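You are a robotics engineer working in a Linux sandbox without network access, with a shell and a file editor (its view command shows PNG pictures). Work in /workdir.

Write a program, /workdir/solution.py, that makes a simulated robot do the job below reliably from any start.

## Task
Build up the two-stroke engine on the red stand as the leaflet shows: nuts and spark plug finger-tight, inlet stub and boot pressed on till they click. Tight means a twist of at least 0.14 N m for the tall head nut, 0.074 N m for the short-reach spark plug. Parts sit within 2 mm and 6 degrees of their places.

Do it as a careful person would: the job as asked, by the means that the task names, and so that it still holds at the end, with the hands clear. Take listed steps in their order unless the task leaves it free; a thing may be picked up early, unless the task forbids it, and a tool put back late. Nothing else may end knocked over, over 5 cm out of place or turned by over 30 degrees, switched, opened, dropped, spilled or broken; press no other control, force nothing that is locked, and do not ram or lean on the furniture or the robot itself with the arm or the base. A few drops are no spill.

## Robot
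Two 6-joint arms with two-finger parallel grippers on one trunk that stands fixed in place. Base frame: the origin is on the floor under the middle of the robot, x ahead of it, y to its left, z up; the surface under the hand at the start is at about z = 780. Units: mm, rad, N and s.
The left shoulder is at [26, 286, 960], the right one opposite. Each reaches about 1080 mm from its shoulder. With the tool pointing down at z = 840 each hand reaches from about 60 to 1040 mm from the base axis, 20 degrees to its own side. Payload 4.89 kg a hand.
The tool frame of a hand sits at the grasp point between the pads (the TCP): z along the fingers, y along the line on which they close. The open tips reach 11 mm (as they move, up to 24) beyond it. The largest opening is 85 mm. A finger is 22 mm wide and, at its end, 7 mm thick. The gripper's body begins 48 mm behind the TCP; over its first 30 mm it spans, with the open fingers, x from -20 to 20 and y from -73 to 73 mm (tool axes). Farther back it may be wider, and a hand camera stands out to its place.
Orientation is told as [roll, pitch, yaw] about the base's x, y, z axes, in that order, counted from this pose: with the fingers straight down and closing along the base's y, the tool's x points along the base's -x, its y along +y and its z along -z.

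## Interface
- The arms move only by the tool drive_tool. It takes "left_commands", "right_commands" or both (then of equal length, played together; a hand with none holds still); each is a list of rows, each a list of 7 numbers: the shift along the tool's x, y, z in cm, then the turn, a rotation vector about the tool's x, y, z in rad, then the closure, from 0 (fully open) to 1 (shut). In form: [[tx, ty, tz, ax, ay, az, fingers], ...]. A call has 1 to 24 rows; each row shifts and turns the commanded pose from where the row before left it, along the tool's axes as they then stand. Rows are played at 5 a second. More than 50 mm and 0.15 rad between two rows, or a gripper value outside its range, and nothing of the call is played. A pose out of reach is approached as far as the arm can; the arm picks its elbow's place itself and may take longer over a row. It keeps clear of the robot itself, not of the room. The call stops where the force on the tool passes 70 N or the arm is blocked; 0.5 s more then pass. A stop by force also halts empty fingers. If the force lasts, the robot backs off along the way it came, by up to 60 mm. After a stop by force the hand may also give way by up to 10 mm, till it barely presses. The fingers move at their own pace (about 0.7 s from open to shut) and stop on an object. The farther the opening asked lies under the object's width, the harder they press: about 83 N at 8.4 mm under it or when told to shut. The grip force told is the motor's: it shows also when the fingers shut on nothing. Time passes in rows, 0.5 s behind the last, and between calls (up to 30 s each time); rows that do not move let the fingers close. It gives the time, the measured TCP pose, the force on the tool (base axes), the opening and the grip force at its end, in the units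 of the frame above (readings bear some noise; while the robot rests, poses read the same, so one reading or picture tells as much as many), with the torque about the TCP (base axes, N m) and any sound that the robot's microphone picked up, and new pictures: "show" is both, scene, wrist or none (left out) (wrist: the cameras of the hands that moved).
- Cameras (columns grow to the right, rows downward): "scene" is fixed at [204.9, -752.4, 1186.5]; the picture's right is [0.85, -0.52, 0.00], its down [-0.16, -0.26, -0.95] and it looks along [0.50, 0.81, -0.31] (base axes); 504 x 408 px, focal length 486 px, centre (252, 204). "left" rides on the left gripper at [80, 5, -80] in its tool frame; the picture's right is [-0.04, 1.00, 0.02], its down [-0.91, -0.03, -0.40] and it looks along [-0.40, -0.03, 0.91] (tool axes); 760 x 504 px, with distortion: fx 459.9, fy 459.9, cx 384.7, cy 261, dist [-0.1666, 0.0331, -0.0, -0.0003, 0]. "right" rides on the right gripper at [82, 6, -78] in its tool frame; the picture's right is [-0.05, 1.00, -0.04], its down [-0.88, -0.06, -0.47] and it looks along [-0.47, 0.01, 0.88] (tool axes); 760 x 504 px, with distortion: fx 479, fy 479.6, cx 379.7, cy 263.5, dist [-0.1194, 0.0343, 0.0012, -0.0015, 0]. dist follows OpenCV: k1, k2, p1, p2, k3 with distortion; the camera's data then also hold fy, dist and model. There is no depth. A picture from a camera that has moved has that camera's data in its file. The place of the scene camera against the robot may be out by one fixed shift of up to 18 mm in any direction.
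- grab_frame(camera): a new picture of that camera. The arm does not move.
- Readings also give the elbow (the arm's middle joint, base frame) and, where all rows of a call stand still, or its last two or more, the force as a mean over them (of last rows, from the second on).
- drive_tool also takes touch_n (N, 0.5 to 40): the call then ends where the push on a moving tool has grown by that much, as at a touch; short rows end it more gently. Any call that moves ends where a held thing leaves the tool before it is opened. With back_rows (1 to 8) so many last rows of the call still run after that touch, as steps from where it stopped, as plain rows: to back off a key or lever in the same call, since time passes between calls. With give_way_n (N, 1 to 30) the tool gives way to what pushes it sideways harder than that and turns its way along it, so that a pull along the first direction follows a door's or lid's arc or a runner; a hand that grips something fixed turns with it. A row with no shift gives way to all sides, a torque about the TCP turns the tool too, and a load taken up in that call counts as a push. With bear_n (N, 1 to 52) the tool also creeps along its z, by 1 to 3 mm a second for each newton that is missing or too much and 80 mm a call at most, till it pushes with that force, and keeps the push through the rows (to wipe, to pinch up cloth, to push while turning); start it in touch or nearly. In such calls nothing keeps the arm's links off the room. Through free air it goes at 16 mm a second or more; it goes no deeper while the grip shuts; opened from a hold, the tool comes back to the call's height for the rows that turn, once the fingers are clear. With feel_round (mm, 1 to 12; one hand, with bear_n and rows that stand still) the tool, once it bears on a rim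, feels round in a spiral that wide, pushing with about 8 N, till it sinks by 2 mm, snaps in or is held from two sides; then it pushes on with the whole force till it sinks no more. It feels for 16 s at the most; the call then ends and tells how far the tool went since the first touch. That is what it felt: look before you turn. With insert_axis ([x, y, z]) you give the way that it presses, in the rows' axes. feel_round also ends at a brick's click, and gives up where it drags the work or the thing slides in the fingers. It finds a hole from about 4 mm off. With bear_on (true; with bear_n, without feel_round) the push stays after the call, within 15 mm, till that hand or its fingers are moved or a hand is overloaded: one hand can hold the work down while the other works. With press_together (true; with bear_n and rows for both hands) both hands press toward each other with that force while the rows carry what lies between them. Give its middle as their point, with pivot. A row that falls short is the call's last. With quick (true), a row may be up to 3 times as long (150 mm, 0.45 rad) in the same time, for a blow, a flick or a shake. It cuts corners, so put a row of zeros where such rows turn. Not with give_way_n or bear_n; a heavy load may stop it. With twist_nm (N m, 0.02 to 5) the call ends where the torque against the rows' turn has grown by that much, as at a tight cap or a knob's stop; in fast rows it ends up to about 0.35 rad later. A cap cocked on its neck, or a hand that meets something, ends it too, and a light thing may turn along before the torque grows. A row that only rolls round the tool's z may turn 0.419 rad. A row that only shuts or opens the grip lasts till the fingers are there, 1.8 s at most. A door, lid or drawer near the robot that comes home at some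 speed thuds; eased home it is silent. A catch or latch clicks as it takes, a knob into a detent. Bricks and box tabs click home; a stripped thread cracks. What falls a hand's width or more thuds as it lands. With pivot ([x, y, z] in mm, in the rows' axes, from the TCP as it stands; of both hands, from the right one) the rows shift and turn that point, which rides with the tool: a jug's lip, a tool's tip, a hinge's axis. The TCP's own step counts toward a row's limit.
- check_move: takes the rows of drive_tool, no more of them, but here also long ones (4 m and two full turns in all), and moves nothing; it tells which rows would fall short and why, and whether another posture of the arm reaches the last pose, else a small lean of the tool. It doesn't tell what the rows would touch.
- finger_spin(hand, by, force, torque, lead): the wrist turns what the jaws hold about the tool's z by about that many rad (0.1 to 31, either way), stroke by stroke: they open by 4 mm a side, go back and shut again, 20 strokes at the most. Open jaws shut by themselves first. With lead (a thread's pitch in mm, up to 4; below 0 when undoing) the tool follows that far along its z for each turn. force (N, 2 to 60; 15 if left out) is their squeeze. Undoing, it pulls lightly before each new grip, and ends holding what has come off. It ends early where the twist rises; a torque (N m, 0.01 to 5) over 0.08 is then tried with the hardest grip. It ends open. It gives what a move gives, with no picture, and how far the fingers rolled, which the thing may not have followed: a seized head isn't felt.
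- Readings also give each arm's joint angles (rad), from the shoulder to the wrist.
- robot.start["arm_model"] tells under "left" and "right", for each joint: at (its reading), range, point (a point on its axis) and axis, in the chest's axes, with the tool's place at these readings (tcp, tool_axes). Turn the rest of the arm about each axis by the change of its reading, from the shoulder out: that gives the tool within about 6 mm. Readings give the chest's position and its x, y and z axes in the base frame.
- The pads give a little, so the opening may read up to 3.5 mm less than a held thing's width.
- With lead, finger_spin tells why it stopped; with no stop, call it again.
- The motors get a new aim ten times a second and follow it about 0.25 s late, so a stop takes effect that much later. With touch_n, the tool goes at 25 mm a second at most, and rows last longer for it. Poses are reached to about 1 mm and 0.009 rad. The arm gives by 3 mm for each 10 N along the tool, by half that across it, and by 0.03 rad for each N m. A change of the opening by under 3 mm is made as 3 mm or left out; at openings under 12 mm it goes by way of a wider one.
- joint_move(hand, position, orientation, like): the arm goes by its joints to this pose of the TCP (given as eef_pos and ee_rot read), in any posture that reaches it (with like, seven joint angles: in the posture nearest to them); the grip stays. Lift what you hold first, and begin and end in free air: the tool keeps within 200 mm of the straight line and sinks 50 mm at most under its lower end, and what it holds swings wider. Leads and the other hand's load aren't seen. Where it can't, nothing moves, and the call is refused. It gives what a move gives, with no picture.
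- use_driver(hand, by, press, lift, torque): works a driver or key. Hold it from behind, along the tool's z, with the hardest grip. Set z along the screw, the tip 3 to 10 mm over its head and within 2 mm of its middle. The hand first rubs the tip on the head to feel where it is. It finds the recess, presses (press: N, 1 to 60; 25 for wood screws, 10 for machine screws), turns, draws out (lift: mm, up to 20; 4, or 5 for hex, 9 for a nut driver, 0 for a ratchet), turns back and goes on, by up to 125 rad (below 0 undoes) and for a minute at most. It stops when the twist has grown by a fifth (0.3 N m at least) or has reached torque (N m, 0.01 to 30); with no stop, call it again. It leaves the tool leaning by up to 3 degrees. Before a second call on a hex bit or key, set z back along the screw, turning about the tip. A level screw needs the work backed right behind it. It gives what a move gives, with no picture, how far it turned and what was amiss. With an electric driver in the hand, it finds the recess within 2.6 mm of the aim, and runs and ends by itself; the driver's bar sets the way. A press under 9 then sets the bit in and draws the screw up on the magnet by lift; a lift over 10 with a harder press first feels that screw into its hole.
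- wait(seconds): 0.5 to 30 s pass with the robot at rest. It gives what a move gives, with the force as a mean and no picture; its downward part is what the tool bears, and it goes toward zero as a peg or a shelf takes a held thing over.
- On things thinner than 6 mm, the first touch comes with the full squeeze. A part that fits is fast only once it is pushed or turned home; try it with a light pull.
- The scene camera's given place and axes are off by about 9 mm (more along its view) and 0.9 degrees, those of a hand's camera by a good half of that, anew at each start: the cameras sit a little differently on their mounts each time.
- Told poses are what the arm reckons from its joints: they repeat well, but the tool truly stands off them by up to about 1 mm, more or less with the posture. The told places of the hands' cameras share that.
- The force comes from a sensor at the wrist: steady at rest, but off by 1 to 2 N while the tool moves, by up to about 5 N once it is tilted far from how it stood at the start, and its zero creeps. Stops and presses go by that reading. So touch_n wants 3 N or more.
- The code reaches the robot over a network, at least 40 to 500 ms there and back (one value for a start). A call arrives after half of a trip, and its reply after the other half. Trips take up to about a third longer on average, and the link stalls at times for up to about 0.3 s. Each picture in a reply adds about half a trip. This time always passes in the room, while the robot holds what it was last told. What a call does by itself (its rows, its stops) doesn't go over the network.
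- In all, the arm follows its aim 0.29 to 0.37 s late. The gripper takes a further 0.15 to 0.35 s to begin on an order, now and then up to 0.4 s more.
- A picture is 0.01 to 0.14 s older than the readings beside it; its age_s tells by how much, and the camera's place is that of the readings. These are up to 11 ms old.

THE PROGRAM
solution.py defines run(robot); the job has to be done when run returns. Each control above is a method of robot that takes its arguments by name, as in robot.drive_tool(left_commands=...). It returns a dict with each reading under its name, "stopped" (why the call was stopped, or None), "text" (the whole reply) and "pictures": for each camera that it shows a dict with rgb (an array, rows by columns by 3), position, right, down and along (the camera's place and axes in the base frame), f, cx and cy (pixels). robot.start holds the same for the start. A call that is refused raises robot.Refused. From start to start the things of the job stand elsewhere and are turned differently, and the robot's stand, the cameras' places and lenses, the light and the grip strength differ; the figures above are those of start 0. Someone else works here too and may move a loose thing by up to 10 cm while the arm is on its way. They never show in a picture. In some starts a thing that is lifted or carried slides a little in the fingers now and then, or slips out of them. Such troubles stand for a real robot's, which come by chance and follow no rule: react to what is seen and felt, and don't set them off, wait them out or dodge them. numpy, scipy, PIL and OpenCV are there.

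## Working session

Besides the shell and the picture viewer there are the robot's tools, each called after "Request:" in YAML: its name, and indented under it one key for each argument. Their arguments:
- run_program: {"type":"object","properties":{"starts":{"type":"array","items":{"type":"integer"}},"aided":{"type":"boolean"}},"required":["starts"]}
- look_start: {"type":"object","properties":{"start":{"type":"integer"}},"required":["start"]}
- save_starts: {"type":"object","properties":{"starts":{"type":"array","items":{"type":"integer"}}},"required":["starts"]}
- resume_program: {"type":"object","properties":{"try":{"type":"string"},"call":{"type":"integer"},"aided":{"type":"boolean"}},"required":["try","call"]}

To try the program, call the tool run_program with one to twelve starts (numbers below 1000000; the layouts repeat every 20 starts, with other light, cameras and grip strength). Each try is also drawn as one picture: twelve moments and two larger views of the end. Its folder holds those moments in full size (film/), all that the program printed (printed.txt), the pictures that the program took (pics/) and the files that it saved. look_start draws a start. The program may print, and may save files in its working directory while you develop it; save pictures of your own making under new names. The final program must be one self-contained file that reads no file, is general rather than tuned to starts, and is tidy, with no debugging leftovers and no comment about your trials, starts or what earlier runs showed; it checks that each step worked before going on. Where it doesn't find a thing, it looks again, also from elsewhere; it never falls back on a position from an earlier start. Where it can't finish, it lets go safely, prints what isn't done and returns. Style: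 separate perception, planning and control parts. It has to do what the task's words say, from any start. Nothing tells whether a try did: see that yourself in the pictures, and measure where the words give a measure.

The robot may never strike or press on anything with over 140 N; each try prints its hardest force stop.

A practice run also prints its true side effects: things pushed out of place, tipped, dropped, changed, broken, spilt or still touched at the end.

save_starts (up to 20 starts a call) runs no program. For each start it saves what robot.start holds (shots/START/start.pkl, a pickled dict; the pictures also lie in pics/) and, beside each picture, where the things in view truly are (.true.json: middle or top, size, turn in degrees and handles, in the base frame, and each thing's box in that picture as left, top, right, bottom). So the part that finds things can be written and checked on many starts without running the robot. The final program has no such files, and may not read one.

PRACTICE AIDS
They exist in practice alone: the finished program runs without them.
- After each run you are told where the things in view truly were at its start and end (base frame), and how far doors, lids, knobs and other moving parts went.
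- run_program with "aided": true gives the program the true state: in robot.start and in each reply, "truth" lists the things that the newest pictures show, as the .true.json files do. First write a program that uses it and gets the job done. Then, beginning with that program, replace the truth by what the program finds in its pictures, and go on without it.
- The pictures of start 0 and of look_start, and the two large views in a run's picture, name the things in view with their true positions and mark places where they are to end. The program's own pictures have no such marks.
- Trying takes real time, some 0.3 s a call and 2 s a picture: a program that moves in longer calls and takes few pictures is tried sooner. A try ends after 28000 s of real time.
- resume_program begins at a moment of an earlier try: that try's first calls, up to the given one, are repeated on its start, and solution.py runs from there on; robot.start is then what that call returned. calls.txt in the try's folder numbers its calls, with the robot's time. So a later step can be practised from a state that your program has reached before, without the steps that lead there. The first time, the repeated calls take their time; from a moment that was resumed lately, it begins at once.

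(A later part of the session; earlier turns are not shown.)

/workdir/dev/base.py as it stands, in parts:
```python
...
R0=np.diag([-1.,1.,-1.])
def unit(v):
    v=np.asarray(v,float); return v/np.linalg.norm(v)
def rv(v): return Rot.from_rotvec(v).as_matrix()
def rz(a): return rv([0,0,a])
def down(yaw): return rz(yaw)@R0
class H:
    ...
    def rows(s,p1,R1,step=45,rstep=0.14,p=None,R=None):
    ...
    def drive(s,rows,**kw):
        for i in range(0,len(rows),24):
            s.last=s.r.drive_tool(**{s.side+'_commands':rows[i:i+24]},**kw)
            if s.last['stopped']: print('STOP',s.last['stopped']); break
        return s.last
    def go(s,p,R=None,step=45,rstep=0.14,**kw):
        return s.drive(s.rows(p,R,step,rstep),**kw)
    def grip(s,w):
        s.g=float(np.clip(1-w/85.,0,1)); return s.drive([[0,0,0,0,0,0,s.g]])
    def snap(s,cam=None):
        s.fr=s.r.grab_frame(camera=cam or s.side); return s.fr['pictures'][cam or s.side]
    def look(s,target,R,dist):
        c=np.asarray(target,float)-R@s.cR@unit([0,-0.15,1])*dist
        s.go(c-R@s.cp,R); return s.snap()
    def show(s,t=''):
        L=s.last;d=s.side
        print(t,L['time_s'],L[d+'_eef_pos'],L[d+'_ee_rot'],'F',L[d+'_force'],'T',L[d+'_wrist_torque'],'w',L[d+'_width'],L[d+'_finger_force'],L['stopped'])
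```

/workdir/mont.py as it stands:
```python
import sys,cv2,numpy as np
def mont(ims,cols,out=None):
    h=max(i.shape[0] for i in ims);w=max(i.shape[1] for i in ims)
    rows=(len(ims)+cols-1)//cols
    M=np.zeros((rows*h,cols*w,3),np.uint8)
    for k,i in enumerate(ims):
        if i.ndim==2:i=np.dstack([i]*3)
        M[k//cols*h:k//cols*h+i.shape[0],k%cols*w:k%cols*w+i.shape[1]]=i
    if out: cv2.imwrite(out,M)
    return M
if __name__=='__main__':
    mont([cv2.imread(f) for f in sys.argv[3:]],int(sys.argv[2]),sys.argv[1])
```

View /workdir/v/a.png

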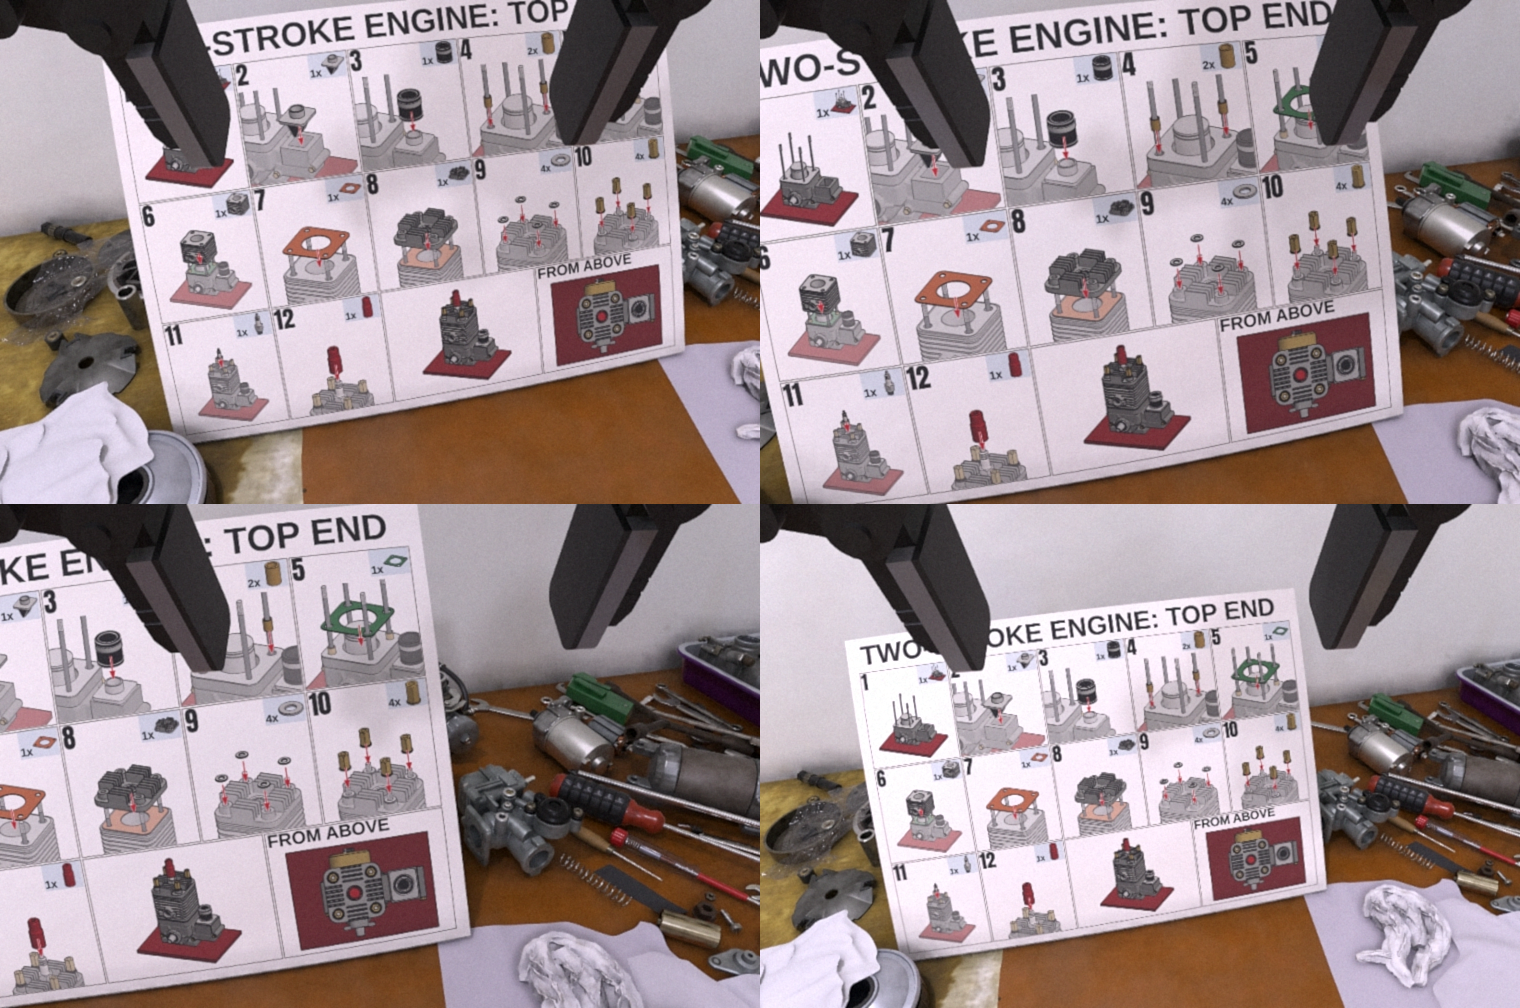

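View /workdir/v/b.png

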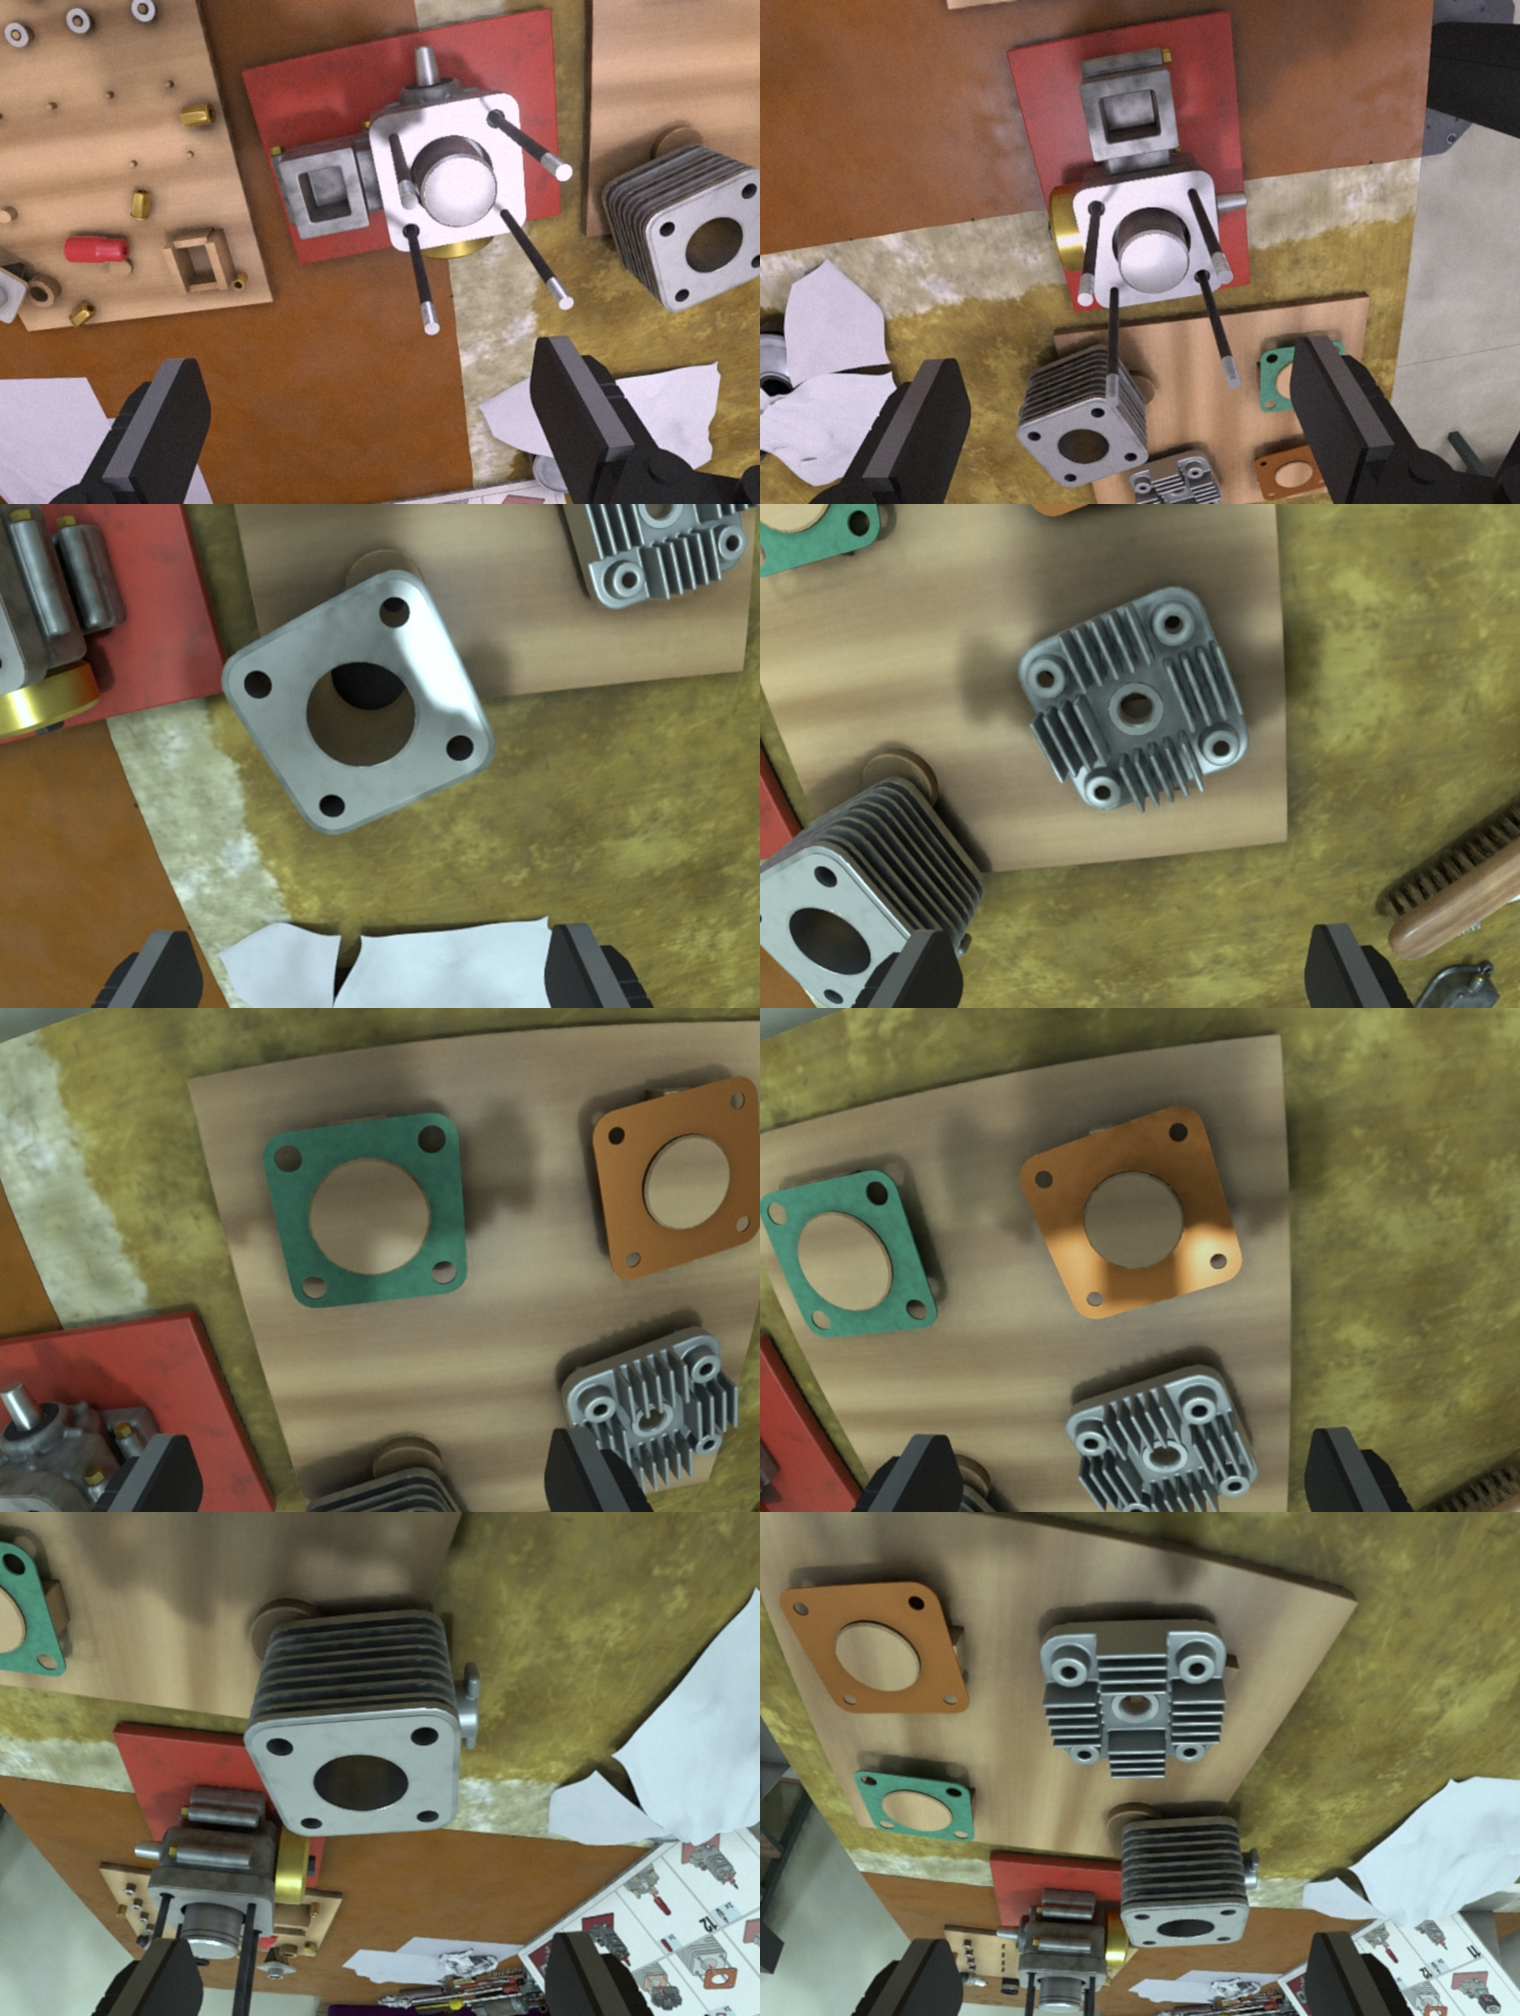

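```bash
cd /workdir; cat > dev/cam.py <<'E'
import json,numpy as np,cv2
class C:
    def __init__(s,f):
        s.j=j=json.load(open(f+'.json')); s.im=cv2.imread(f+'.png')
        s.p=np.array(j['position']); s.R=np.array([j['right'],j['down'],j['along']]).T
        s.K=np.array([[j['f'],0,j['cx']],[0,j.get('fy',j['f']),j['cy']],[0,0,1]]); s.d=np.array(j.get('dist',[0]*5),float)
    def ray(s,u,v):
        x=cv2.undistortPoints(np.array([[[u,v]]],float),s.K,s.d)[0,0]; d=s.R@[*x,1]; return d/np.linalg.norm(d)
def tri(obs):
    A=0;b=0
    for c,u,v in obs:
        d=c.ray(u,v);M=np.eye(3)-np.outer(d,d);A=A+M;b=b+M@c.p
    return np.linalg.solve(A,b)
E
python3 - <<'E'
import sys;sys.path.insert(0,'dev')
from cam import *
d='runs/003_start0/pics/'
a=C(d+'008_right');b=C(d+'012_right');
f=lambda u,v:(759-u,503-v)
for n,(p,q) in dict(above=((1302-760,373),(1253-760,858-504)),final=((1122-760,400),(1124-760,875-504)),p6=((821-760,307),(918-760,812-504)),p10=((1325-760,255),(1272-760,765-504)),p3=((1062-760,125),(1087-760,692-504))).items():
    print(n,tri([(a,*f(*p)),(b,*f(*q))]).round())
E
```

```text
above [1065. -150.  824.]
final [1050.  -34.  829.]
p6 [1092.  156.  880.]
p10 [1137. -182.  868.]
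p3 [1128.  -12.  973.]
```

```bash
cd /workdir; cat > dev/e2.py <<'E'
def run(robot):
    L=H(robot,'left');R=H(robot,'right')
    tilt=lambda a: rv([0,-a,0])
    L.go([450,350,1150],down(0)); L.show('move')
    for i in range(3):
        L.last=robot.wait(seconds=0.5); L.show('wait')
    L.go([450,450,1150],down(0)); L.show('move')
    for i in range(3):
        L.drive([[0,0,0,0,0,0,0]]); L.show('zero')
    R.go([700,-200,1100],tilt(0.5)@down(0))
    for t in ([1065,-150,824],[1050,-34,829]):
        R.look(t,rz(0.2)@tilt(0.55)@down(0),165); R.show()
    R.go([700,-300,1100],down(0))
    L.go([750,200,1100],tilt(0.5)@down(0))
    for t in ([1030,95,885],[1060,-50,885],[1085,-170,885]):
        L.look(t,rz(0.0)@tilt(0.7)@down(0),175); L.show()
    L.go([600,300,1150],down(0))
    R.go([560,-440,900],down(0))
    for w in (85,70,50,30,15,8,0):
        R.grip(w); R.show('grip %d'%w)
        R.go([560,-440,812],down(0)); R.drive([[0,0,0,0,0,0,R.g]]*2)
        if w in(85,50,15,0): R.snap()
        r=R.go([560,-440,785],down(0),step=1,touch_n=4); R.show('touch')
        if w==85: print(r['text'])
        R.go([560,-440,820],down(0)); R.show('up')
    R.go([560,-440,950],down(0)); R.grip(85)
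    for t in ([668,-314,794],[607,-119,795],[555,-322,798],[718,-296,807],[700,-215,798],[523,-208,795]):
        R.look(t,down(0),160)
    R.go([560,-440,1000],down(0))
    R.look([640,0,880],rz(0.9)@tilt(0.8)@down(0),260); R.show()
    R.look([640,40,880],rz(0.)@tilt(1.2)@down(0),280); R.show()
E
cat dev/base.py dev/e2.py > solution.py
```

```text
(no output)
```

Request:
run_program:
  starts: [0]

```text
start 0: the program ran to its end; ended at 105 s after 81 calls; force stops 0; side effects: none; picture: runs/004_start0/film.png
truly, at the start (base frame, mm): reed valve block middle [718.0, -296.0, 807.0], turned 49.0 degrees; green base gasket middle [505.0, 196.0, 805.0], turned -84.0 degrees; finned cylinder barrel middle [694.0, 203.0, 827.0], turned 115.0 degrees; copper head gasket middle [492.0, 323.0, 805.0], turned -73.0 degrees; cylinder head middle [610.0, 332.0, 812.0], turned -160.0 degrees; hollow dowel middle [523.0, -208.0, 795.0], turned -127.0 degrees; head washer middle [541.0, -138.0, 798.0], turned 108.0 degrees; hollow dowel middle [731.0, -113.0, 795.0], turned -176.0 degrees; head washer middle [544.0, -180.0, 798.0], turned 67.0 degrees; head washer middle [547.0, -222.0, 798.0], turned 98.0 degrees; head washer middle [549.0, -262.0, 798.0], turned 91.0 degrees; rubber inlet stub middle [614.0, -338.0, 795.0], turned 27.0 degrees; tall head nut middle [668.0, -314.0, 794.0], turned -6.0 degrees; tall head nut middle [607.0, -119.0, 795.0], turned -170.0 degrees; tall head nut middle [754.0, -249.0, 795.0], turned -152.0 degrees; tall head nut middle [665.0, -173.0, 795.0], turned -114.0 degrees
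truly, at the end (base frame, mm): reed valve block middle [718.0, -296.0, 807.0], turned 49.0 degrees; green base gasket middle [505.0, 196.0, 805.0], turned -84.0 degrees; finned cylinder barrel middle [694.0, 203.0, 827.0], turned 115.0 degrees; copper head gasket middle [492.0, 323.0, 805.0], turned -73.0 degrees; cylinder head middle [610.0, 332.0, 812.0], turned -160.0 degrees; hollow dowel middle [523.0, -208.0, 795.0], turned -127.0 degrees; hollow dowel middle [731.0, -113.0, 795.0], turned -176.0 degrees; head washer middle [544.0, -180.0, 798.0], turned 67.0 degrees; head washer middle [547.0, -222.0, 798.0], turned 98.0 degrees; head washer middle [549.0, -262.0, 798.0], turned 91.0 degrees; rubber inlet stub middle [614.0, -338.0, 795.0], turned 27.0 degrees; tall head nut middle [668.0, -314.0, 794.0], turned -6.0 degrees; tall head nut middle [607.0, -119.0, 795.0], turned -170.0 degrees; tall head nut middle [754.0, -249.0, 795.0], turned -152.0 degrees; tall head nut middle [665.0, -173.0, 795.0], turned -114.0 degrees; short-reach spark plug middle [555.0, -322.0, 798.0], turned 47.0 degrees
30.4 0.1 stopped in row 12 (right hand): the force on the tool changed by as much as was asked; the commanded pose now lies on the row's line, as far along as the tool got
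up 63.8 [560.2, -440.2, 819.9] [0.002, 0.004, 0.003] F [-0.2, 0.0, 0.1] T [0.01, -0.02, 0.0] w 30.4 0.1 None
grip 15 65.1 [560.3, -440.2, 820.0] [0.002, 0.004, -0.005] F [-0.1, -0.1, -0.1] T [0.02, -0.01, 0.0] w 15.1 0.1 None
STOP stopped in row 10 (right hand): the force on the tool changed by as much as was asked; the commanded pose now lies on the row's line, as far along as the tool got
touch 69.8 [560.1, -439.5, 804.0] [-0.002, -0.003, 0.003] F [-0.4, 0.2, 1.1] T [-0.03, -0.07, 0.03] w 15.1 0.1 stopped in row 10 (right hand): the force on the tool changed by as much as was asked; the commanded pose now lies on the row's line, as far along as the tool got
up 70.9 [559.4, -440.3, 819.9] [0.002, 0.002, -0.005] F [-0.7, 0.1, 0.0] T [0.0, -0.09, 0.01] w 15.1 0.0 None
grip 8 72.2 [559.5, -440.3, 819.7] [0.002, 0.002, -0.004] F [-0.7, -0.2, 0.0] T [0.04, -0.09, 0.01] w 8.8 0.0 None
STOP stopped in row 11 (right hand): the force on the tool changed by as much as was asked; the commanded pose now lies on the row's line, as far along as the tool got
touch 77.0 [561.4, -439.9, 804.0] [0.0, 0.002, 0.006] F [0.2, 0.1, 0.7] T [0.0, 0.01, 0.01] w 8.8 0.0 stopped in row 11 (right hand): the force on the tool changed by as much as was asked; the commanded pose now lies on the row's line, as far along as the tool got
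up 77.9 [558.6, -439.8, 819.7] [0.002, 0.002, -0.003] F [-0.3, 0.0, 0.4] T [0.01, -0.04, 0.01] w 8.8 0.0 None
grip 0 79.2 [558.8, -439.8, 819.9] [-0.003, -0.007, -0.004] F [-0.3, -0.1, -0.3] T [0.01, -0.06, 0.01] w 0.0 66.4 None
STOP stopped in row 12 (right hand): the force on the tool changed by as much as was asked; the commanded pose now lies on the row's line, as far along as the tool got
touch 84.3 [560.3, -440.2, 803.6] [0.002, 0.002, -0.004] F [-0.8, -0.3, 0.7] T [0.03, -0.12, 0.02] w 0.0 66.9 stopped in row 12 (right hand): the force on the tool changed by as much as was asked; the commanded pose now lies on the row's line, as far along as the tool got
up 85.2 [559.8, -440.1, 819.7] [0.002, 0.001, 0.005] F [-0.2, -0.1, -0.2] T [0.01, -0.03, 0.0] w 0.0 66.4 None
 102.5 [569.2, -104.3, 991.5] [-0.005, -0.798, 0.904] F [-1.0, 0.8, 0.7] T [-0.15, -0.08, -0.16] w 85.3 0.1 None
 104.7 [461.1, 28.1, 936.7] [0.01, -1.202, -0.006] F [1.3, 1.0, 2.3] T [-0.11, 0.28, -0.14] w 85.3 0.0 None
```

```bash
cd /workdir; grep -E '^(move|wait|zero|touch|grip)' runs/004_start0/printed.txt | cut -c1-110; ls runs/004_start0/pics/*.png | xargs -n1 basename | tr '\n' ' '; python3 - <<'E'
import cv2,glob
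from mont import mont
fs=sorted(glob.glob('runs/004_start0/pics/*.png'))[3:]
mont([cv2.imread(f)[::-1,::-1] for f in (fs[0],fs[1],fs[2],fs[4])],2,'v/a.png')
mont([cv2.imread(f) for f in fs[9:]],2,'v/b.png')
mont([cv2.imread(f)[250:] for f in fs[5:9]],2,'v/c.png')
E
```

```text
move 1.8 [449.5, 349.4, 1149.5] [-0.003, -0.002, -0.002] F [0.0, -0.7, 0.0] T [0.12, -0.02, 0.0] w 85.3 0.0 No
wait 2.8 [449.7, 349.3, 1149.5] [0.0, 0.0, -0.002] F [0.0, -1.1, 0.3] T [0.17, -0.03, 0.0] w 85.3 0.0 None
wait 3.8 [449.7, 349.3, 1149.5] [0.0, 0.0, -0.002] F [-0.1, -1.1, 0.2] T [0.17, -0.04, 0.0] w 85.3 0.1 None
wait 4.9 [449.7, 349.3, 1149.5] [0.0, 0.0, -0.002] F [0.2, -0.9, 0.2] T [0.12, 0.02, -0.01] w 85.3 0.1 None
move 6.2 [450.0, 450.8, 1150.4] [-0.004, -0.002, -0.002] F [-0.3, -0.2, -0.1] T [0.04, -0.06, 0.01] w 85.3 0.1
zero 7.1 [450.0, 450.7, 1150.2] [0.0, 0.0, -0.001] F [-0.4, -0.1, -0.1] T [0.0, -0.08, 0.01] w 85.3 0.1 None
zero 8.0 [450.0, 450.7, 1150.2] [0.0, 0.0, -0.001] F [-0.4, -0.3, -0.1] T [0.03, -0.07, 0.01] w 85.3 0.0 None
zero 8.9 [450.0, 450.7, 1150.2] [0.0, 0.0, -0.001] F [-0.2, -0.3, -0.1] T [0.03, -0.05, 0.01] w 85.3 0.2 None
grip 85 31.5 [559.4, -441.0, 902.1] [-0.004, 0.003, 0.003] F [-0.4, 0.5, 0.6] T [-0.07, -0.05, 0.01] w 85.3 0.
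touch 39.3 [559.5, -439.4, 790.4] [0.002, 0.002, -0.003] F [-0.1, 0.1, 1.3] T [0.01, 0.01, 0.01] w 85.3 0.3 st
grip 70 41.6 [559.8, -440.0, 819.9] [0.003, 0.002, -0.003] F [-0.4, -0.1, 0.4] T [0.02, -0.06, 0.0] w 70.5 0.1
touch 48.0 [560.2, -439.7, 796.0] [0.0, -0.003, 0.004] F [0.0, 0.3, 1.5] T [-0.03, 0.0, 0.02] w 70.5 0.0 stopp
grip 50 50.2 [559.6, -440.5, 820.0] [0.0, -0.003, -0.005] F [-0.2, -0.1, -0.2] T [0.02, -0.04, 0.0] w 50.4 0.3
touch 55.6 [560.6, -439.8, 800.5] [0.002, 0.002, 0.003] F [-0.1, 0.1, 0.9] T [0.0, -0.04, 0.02] w 50.4 1.2 sto
grip 30 57.8 [559.9, -440.3, 820.0] [0.002, 0.003, -0.005] F [-0.2, 0.2, -0.5] T [-0.03, -0.02, 0.0] w 30.4 0.
touch 62.9 [559.4, -440.1, 803.2] [-0.002, -0.004, 0.004] F [0.1, 0.0, 0.9] T [0.03, -0.02, 0.02] w 30.4 0.1 s
grip 15 65.1 [560.3, -440.2, 820.0] [0.002, 0.004, -0.005] F [-0.1, -0.1, -0.1] T [0.02, -0.01, 0.0] w 15.1 0.
touch 69.8 [560.1, -439.5, 804.0] [-0.002, -0.003, 0.003] F [-0.4, 0.2, 1.1] T [-0.03, -0.07, 0.03] w 15.1 0.1
grip 8 72.2 [559.5, -440.3, 819.7] [0.002, 0.002, -0.004] F [-0.7, -0.2, 0.0] T [0.04, -0.09, 0.01] w 8.8 0.0 
touch 77.0 [561.4, -439.9, 804.0] [0.0, 0.002, 0.006] F [0.2, 0.1, 0.7] T [0.0, 0.01, 0.01] w 8.8 0.0 stopped 
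grip 0 79.2 [558.8, -439.8, 819.9] [-0.003, -0.007, -0.004] F [-0.3, -0.1, -0.3] T [0.01, -0.06, 0.01] w 0.0 6
touch 84.3 [560.3, -440.2, 803.6] [0.002, 0.002, -0.004] F [-0.8, -0.3, 0.7] T [0.03, -0.12, 0.02] w 0.0 66.9 
000_left.png 000_right.png 000_scene.png 013_right.png 015_right.png 020_left.png 022_left.png 024_left.png 032_right.png 045_right.png 058_right.png 071_right.png 079_right.png 081_right.png 083_right.png 086_right.png 088_right.png 090_right.png 094_right.png 096_right.png 
```

View /workdir/v/a.png

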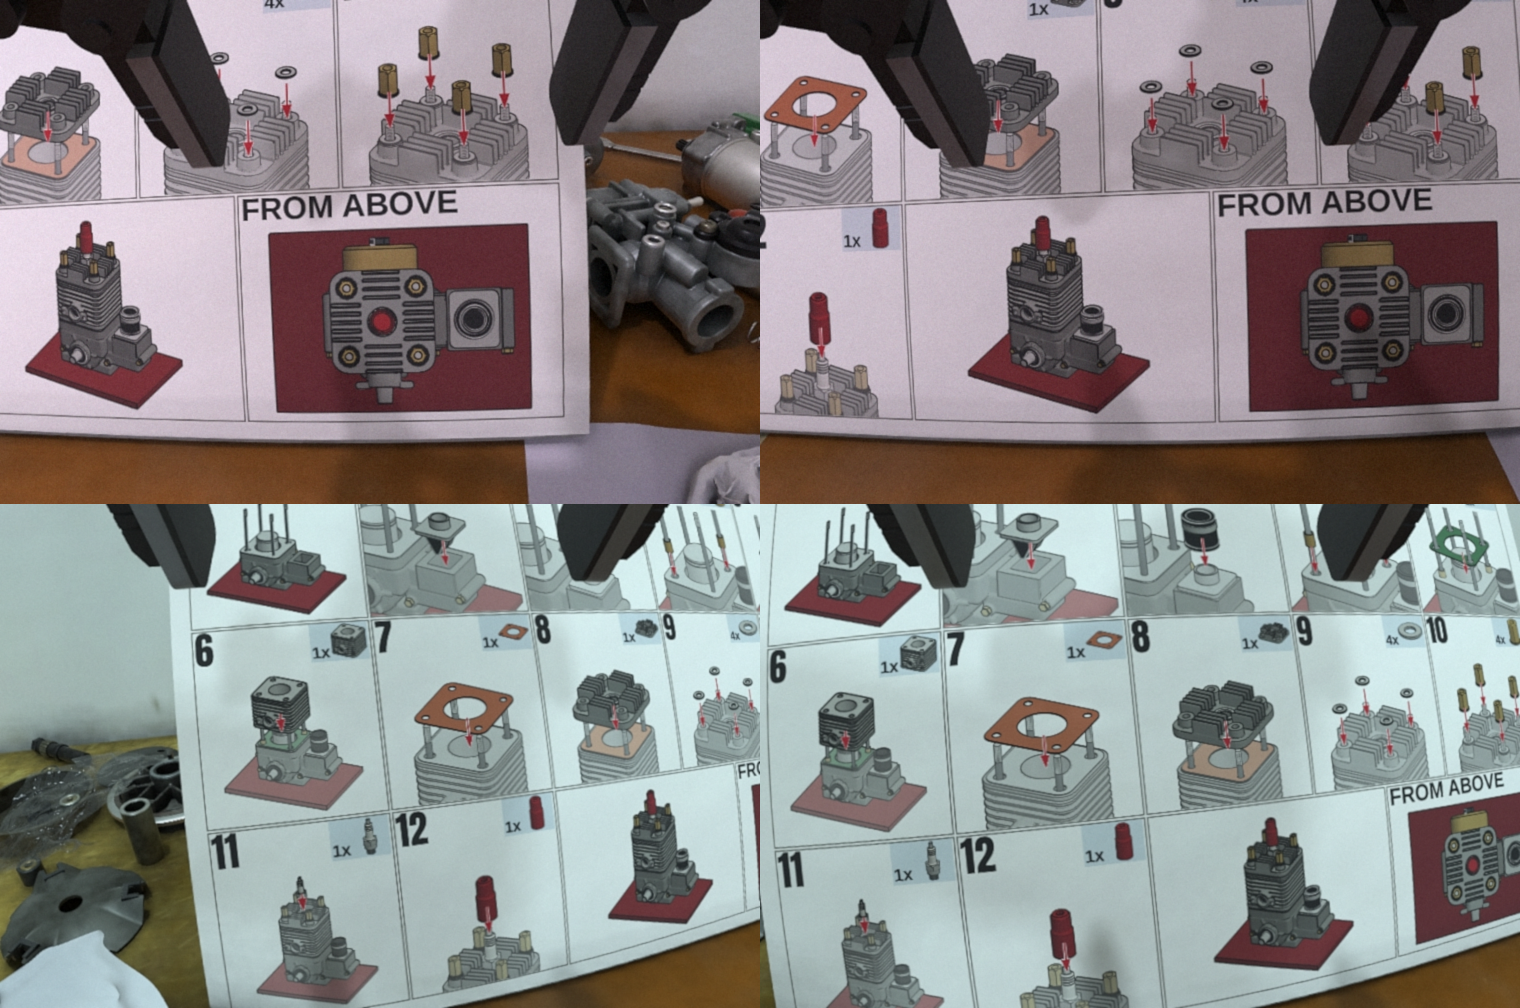

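View /workdir/v/b.png

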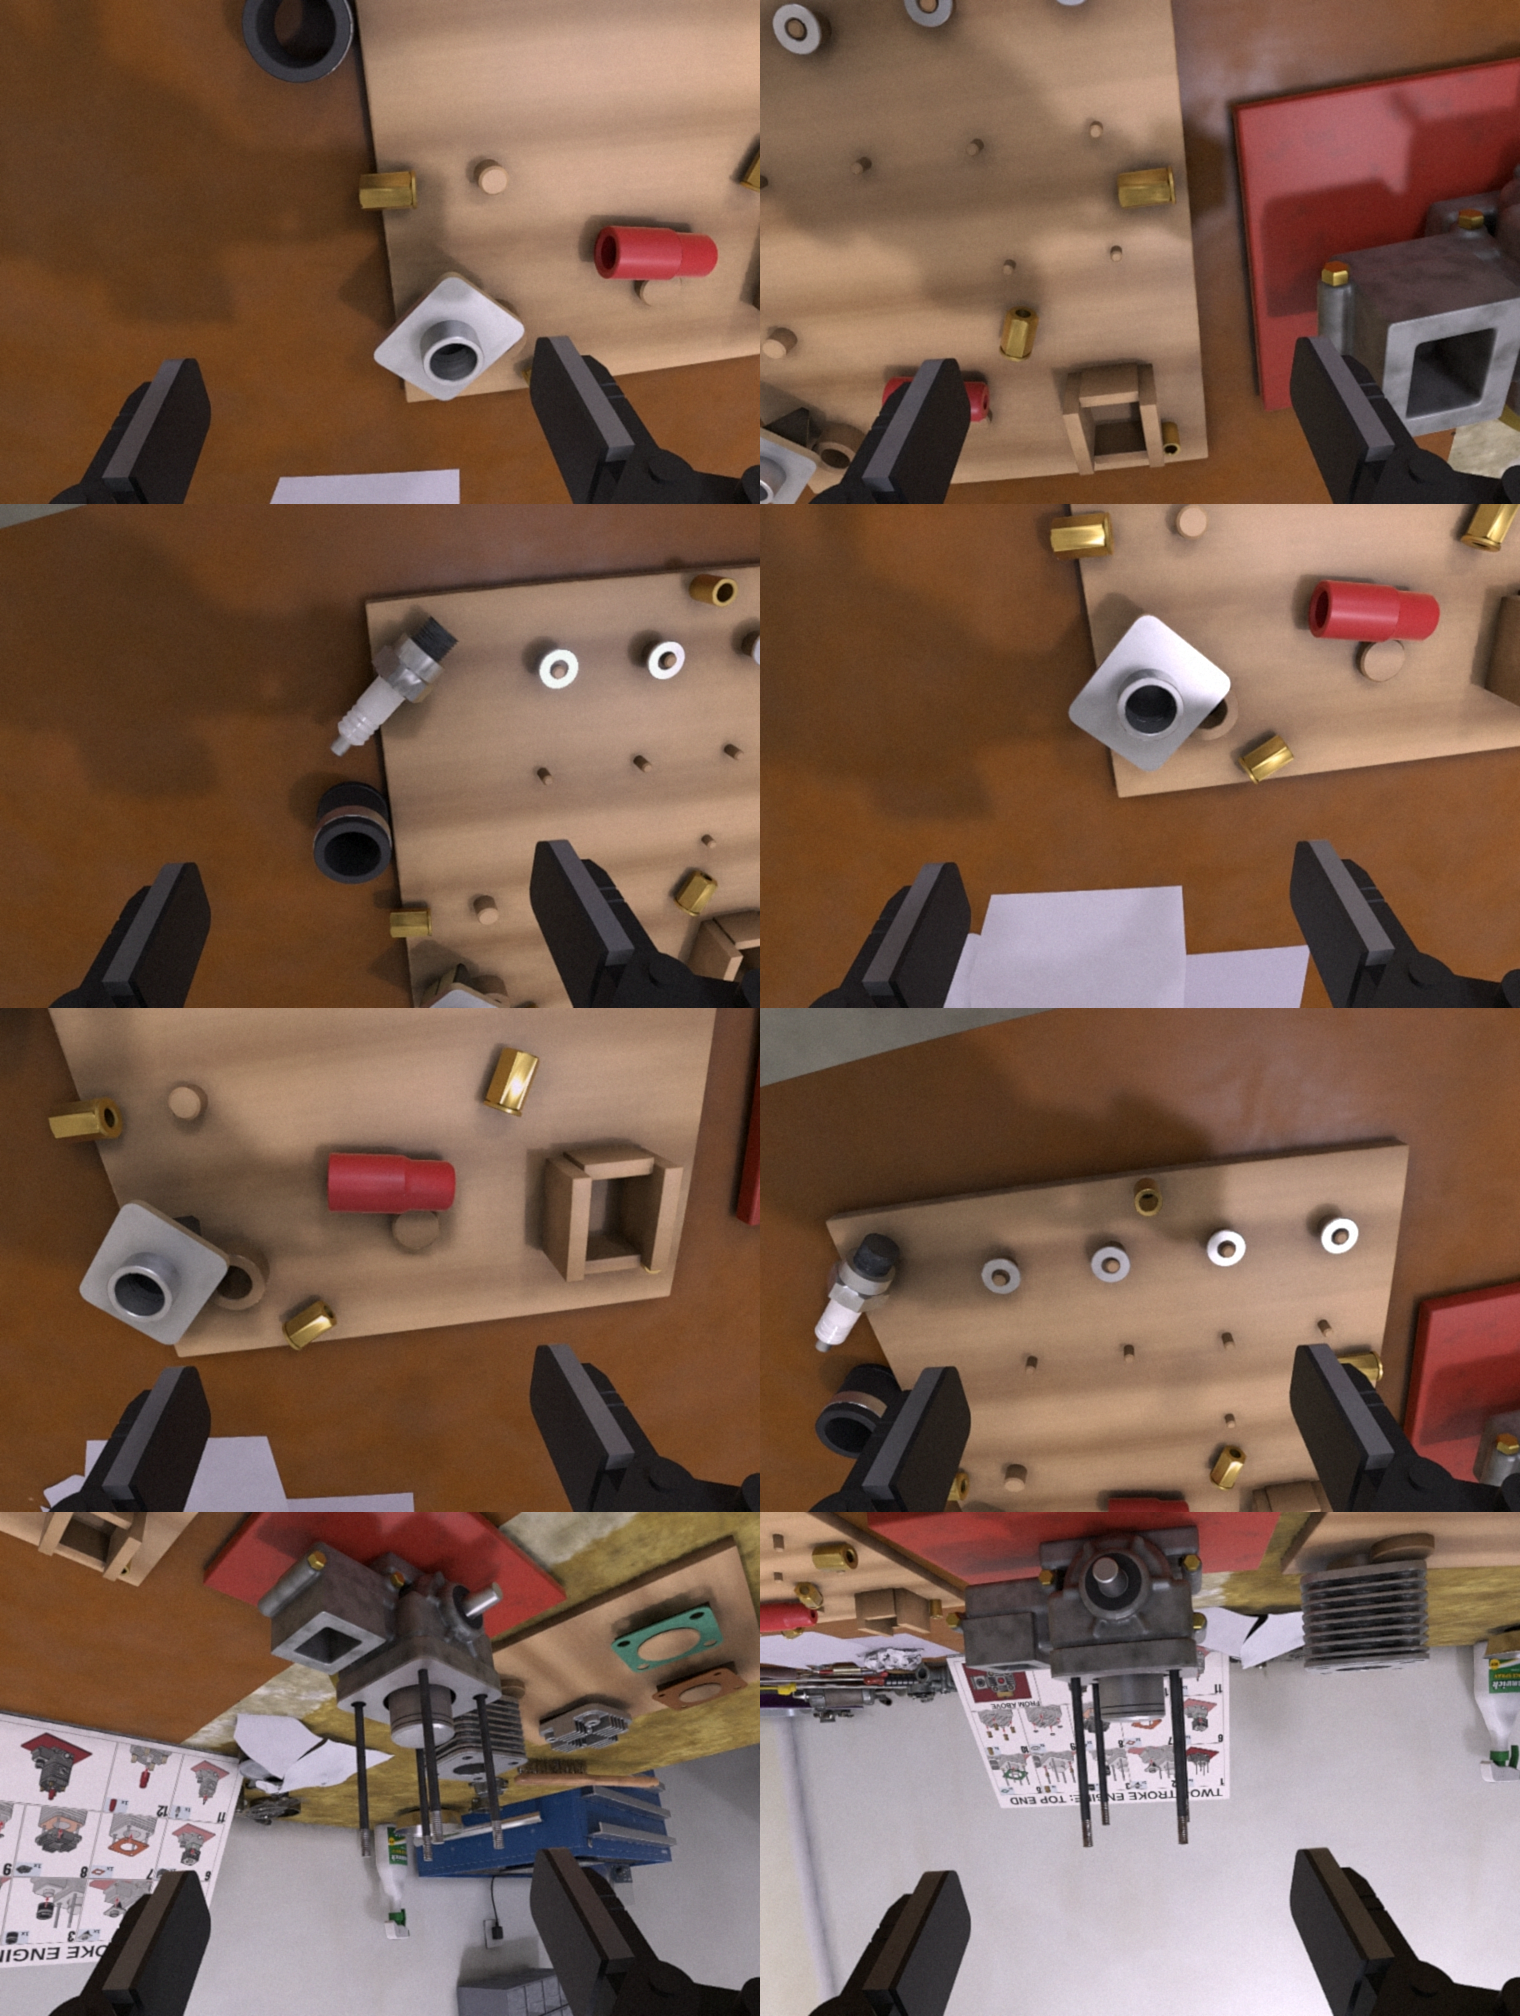

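View /workdir/v/c.png

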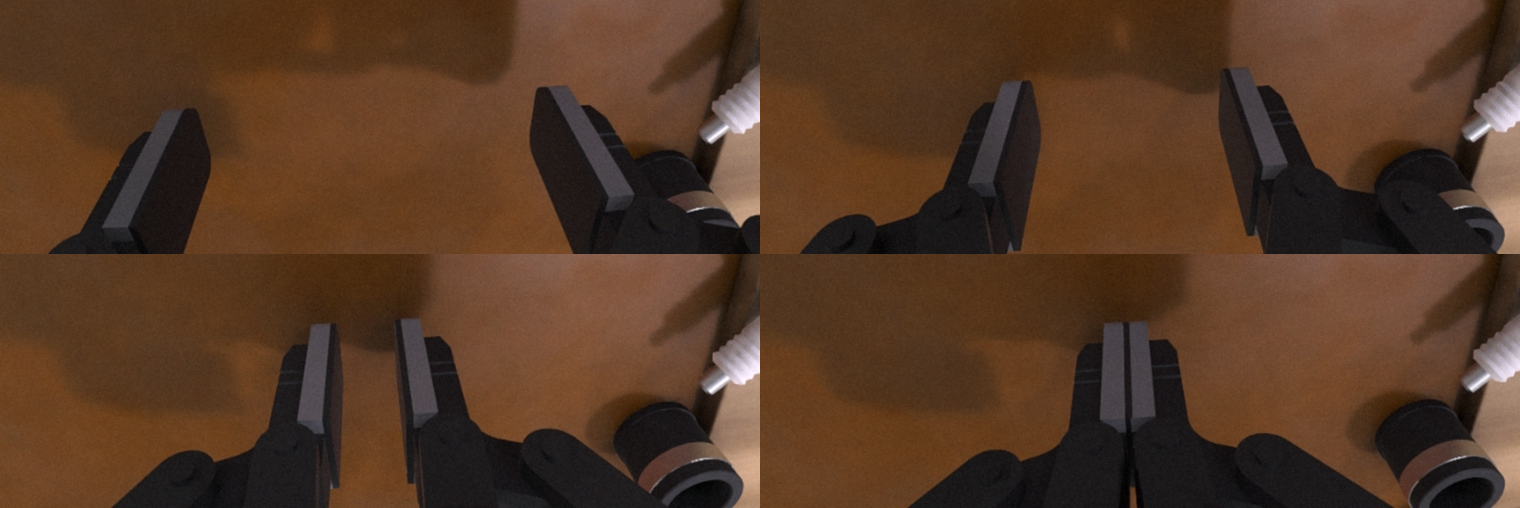

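```bash
cd /workdir
cat > dev/e3.py <<'E'
def run(robot):
    L=H(robot,'left');R=H(robot,'right')
    tilt=lambda a: rv([0,-a,0])
    T=robot.start['truth']; log=[]
    get=lambda n:[np.array(t['centre']) for t in T if t['name'].startswith(n)]
    def view(h,tag,t,dist,yaw,lean):
        if lean is None:
            a=h.cR@unit([0,-0.12,1]); lean=np.arctan2(-a[0],a[2])
        Rm=rz(yaw)@tilt(lean)@R0
        c=np.asarray(t,float)-Rm@h.cR@unit([0,-0.12,1])*dist
        h.drive(h.rows(c-Rm@h.cp,Rm)+[[0,0,0,0,0,0,h.g]]*2)
        p=h.snap(); p={k:v for k,v in p.items() if k!='rgb'}
        log.append(dict(tag=tag,side=h.side,cam=p,read={k:v for k,v in h.last.items() if k.startswith(h.side+'_')},target=t))
    g,c,hd,b=get('green')[0],get('copper')[0],get('cylinder head')[0],get('finned')[0]
    u=unit((hd-c)*[1,1,0]);v=np.cross([0,0,1],u)
    sm=np.mean(get('tall')+get('head washer')+get('reed')+get('rubber')+get('hollow'),0)+u*20
    lb=(g+c+hd+b)/4
    eng=(lb+sm)/2; eng[2]=880
    view(L,'over',[580,220,780],600,0,None)
    view(R,'over',[580,-240,780],600,0,None)
    for yaw,lean in ((0,None),(-1.4,0),(0,0.75),(0,-0.1),(1.4,0)):
        view(R,'board',sm,380,yaw,lean)
    for yaw,lean in ((1.0,0.8),(0,None)):
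        view(R,'engine',eng,290,yaw,lean)
    R.go([sm[0],sm[1],1080],down(0))
    for n in ('reed','rubber','hollow','tall'):
        for p in get(n):
            if np.linalg.norm((p-eng)[:2])>170: view(R,n,p,170,0,None)
            else: view(R,n,p,260,0,None)
    R.go([sm[0],sm[1]-50,1000],down(0))
    R.go([500,-400,1100],down(0))
    for yaw,lean in ((0,None),(1.4,0),(0,0.75),(-1.4,0)):
        view(L,'board',lb,340,yaw,lean)
    for yaw,lean in ((-1.0,0.8),(0,None),(0,-0.1)):
        view(L,'engine',eng,290,yaw,lean)
    pickle.dump(dict(log=log,truth=T),open('log.pkl','wb'))
E
cat dev/base.py dev/e3.py > solution.py
```

```text
(no output)
```

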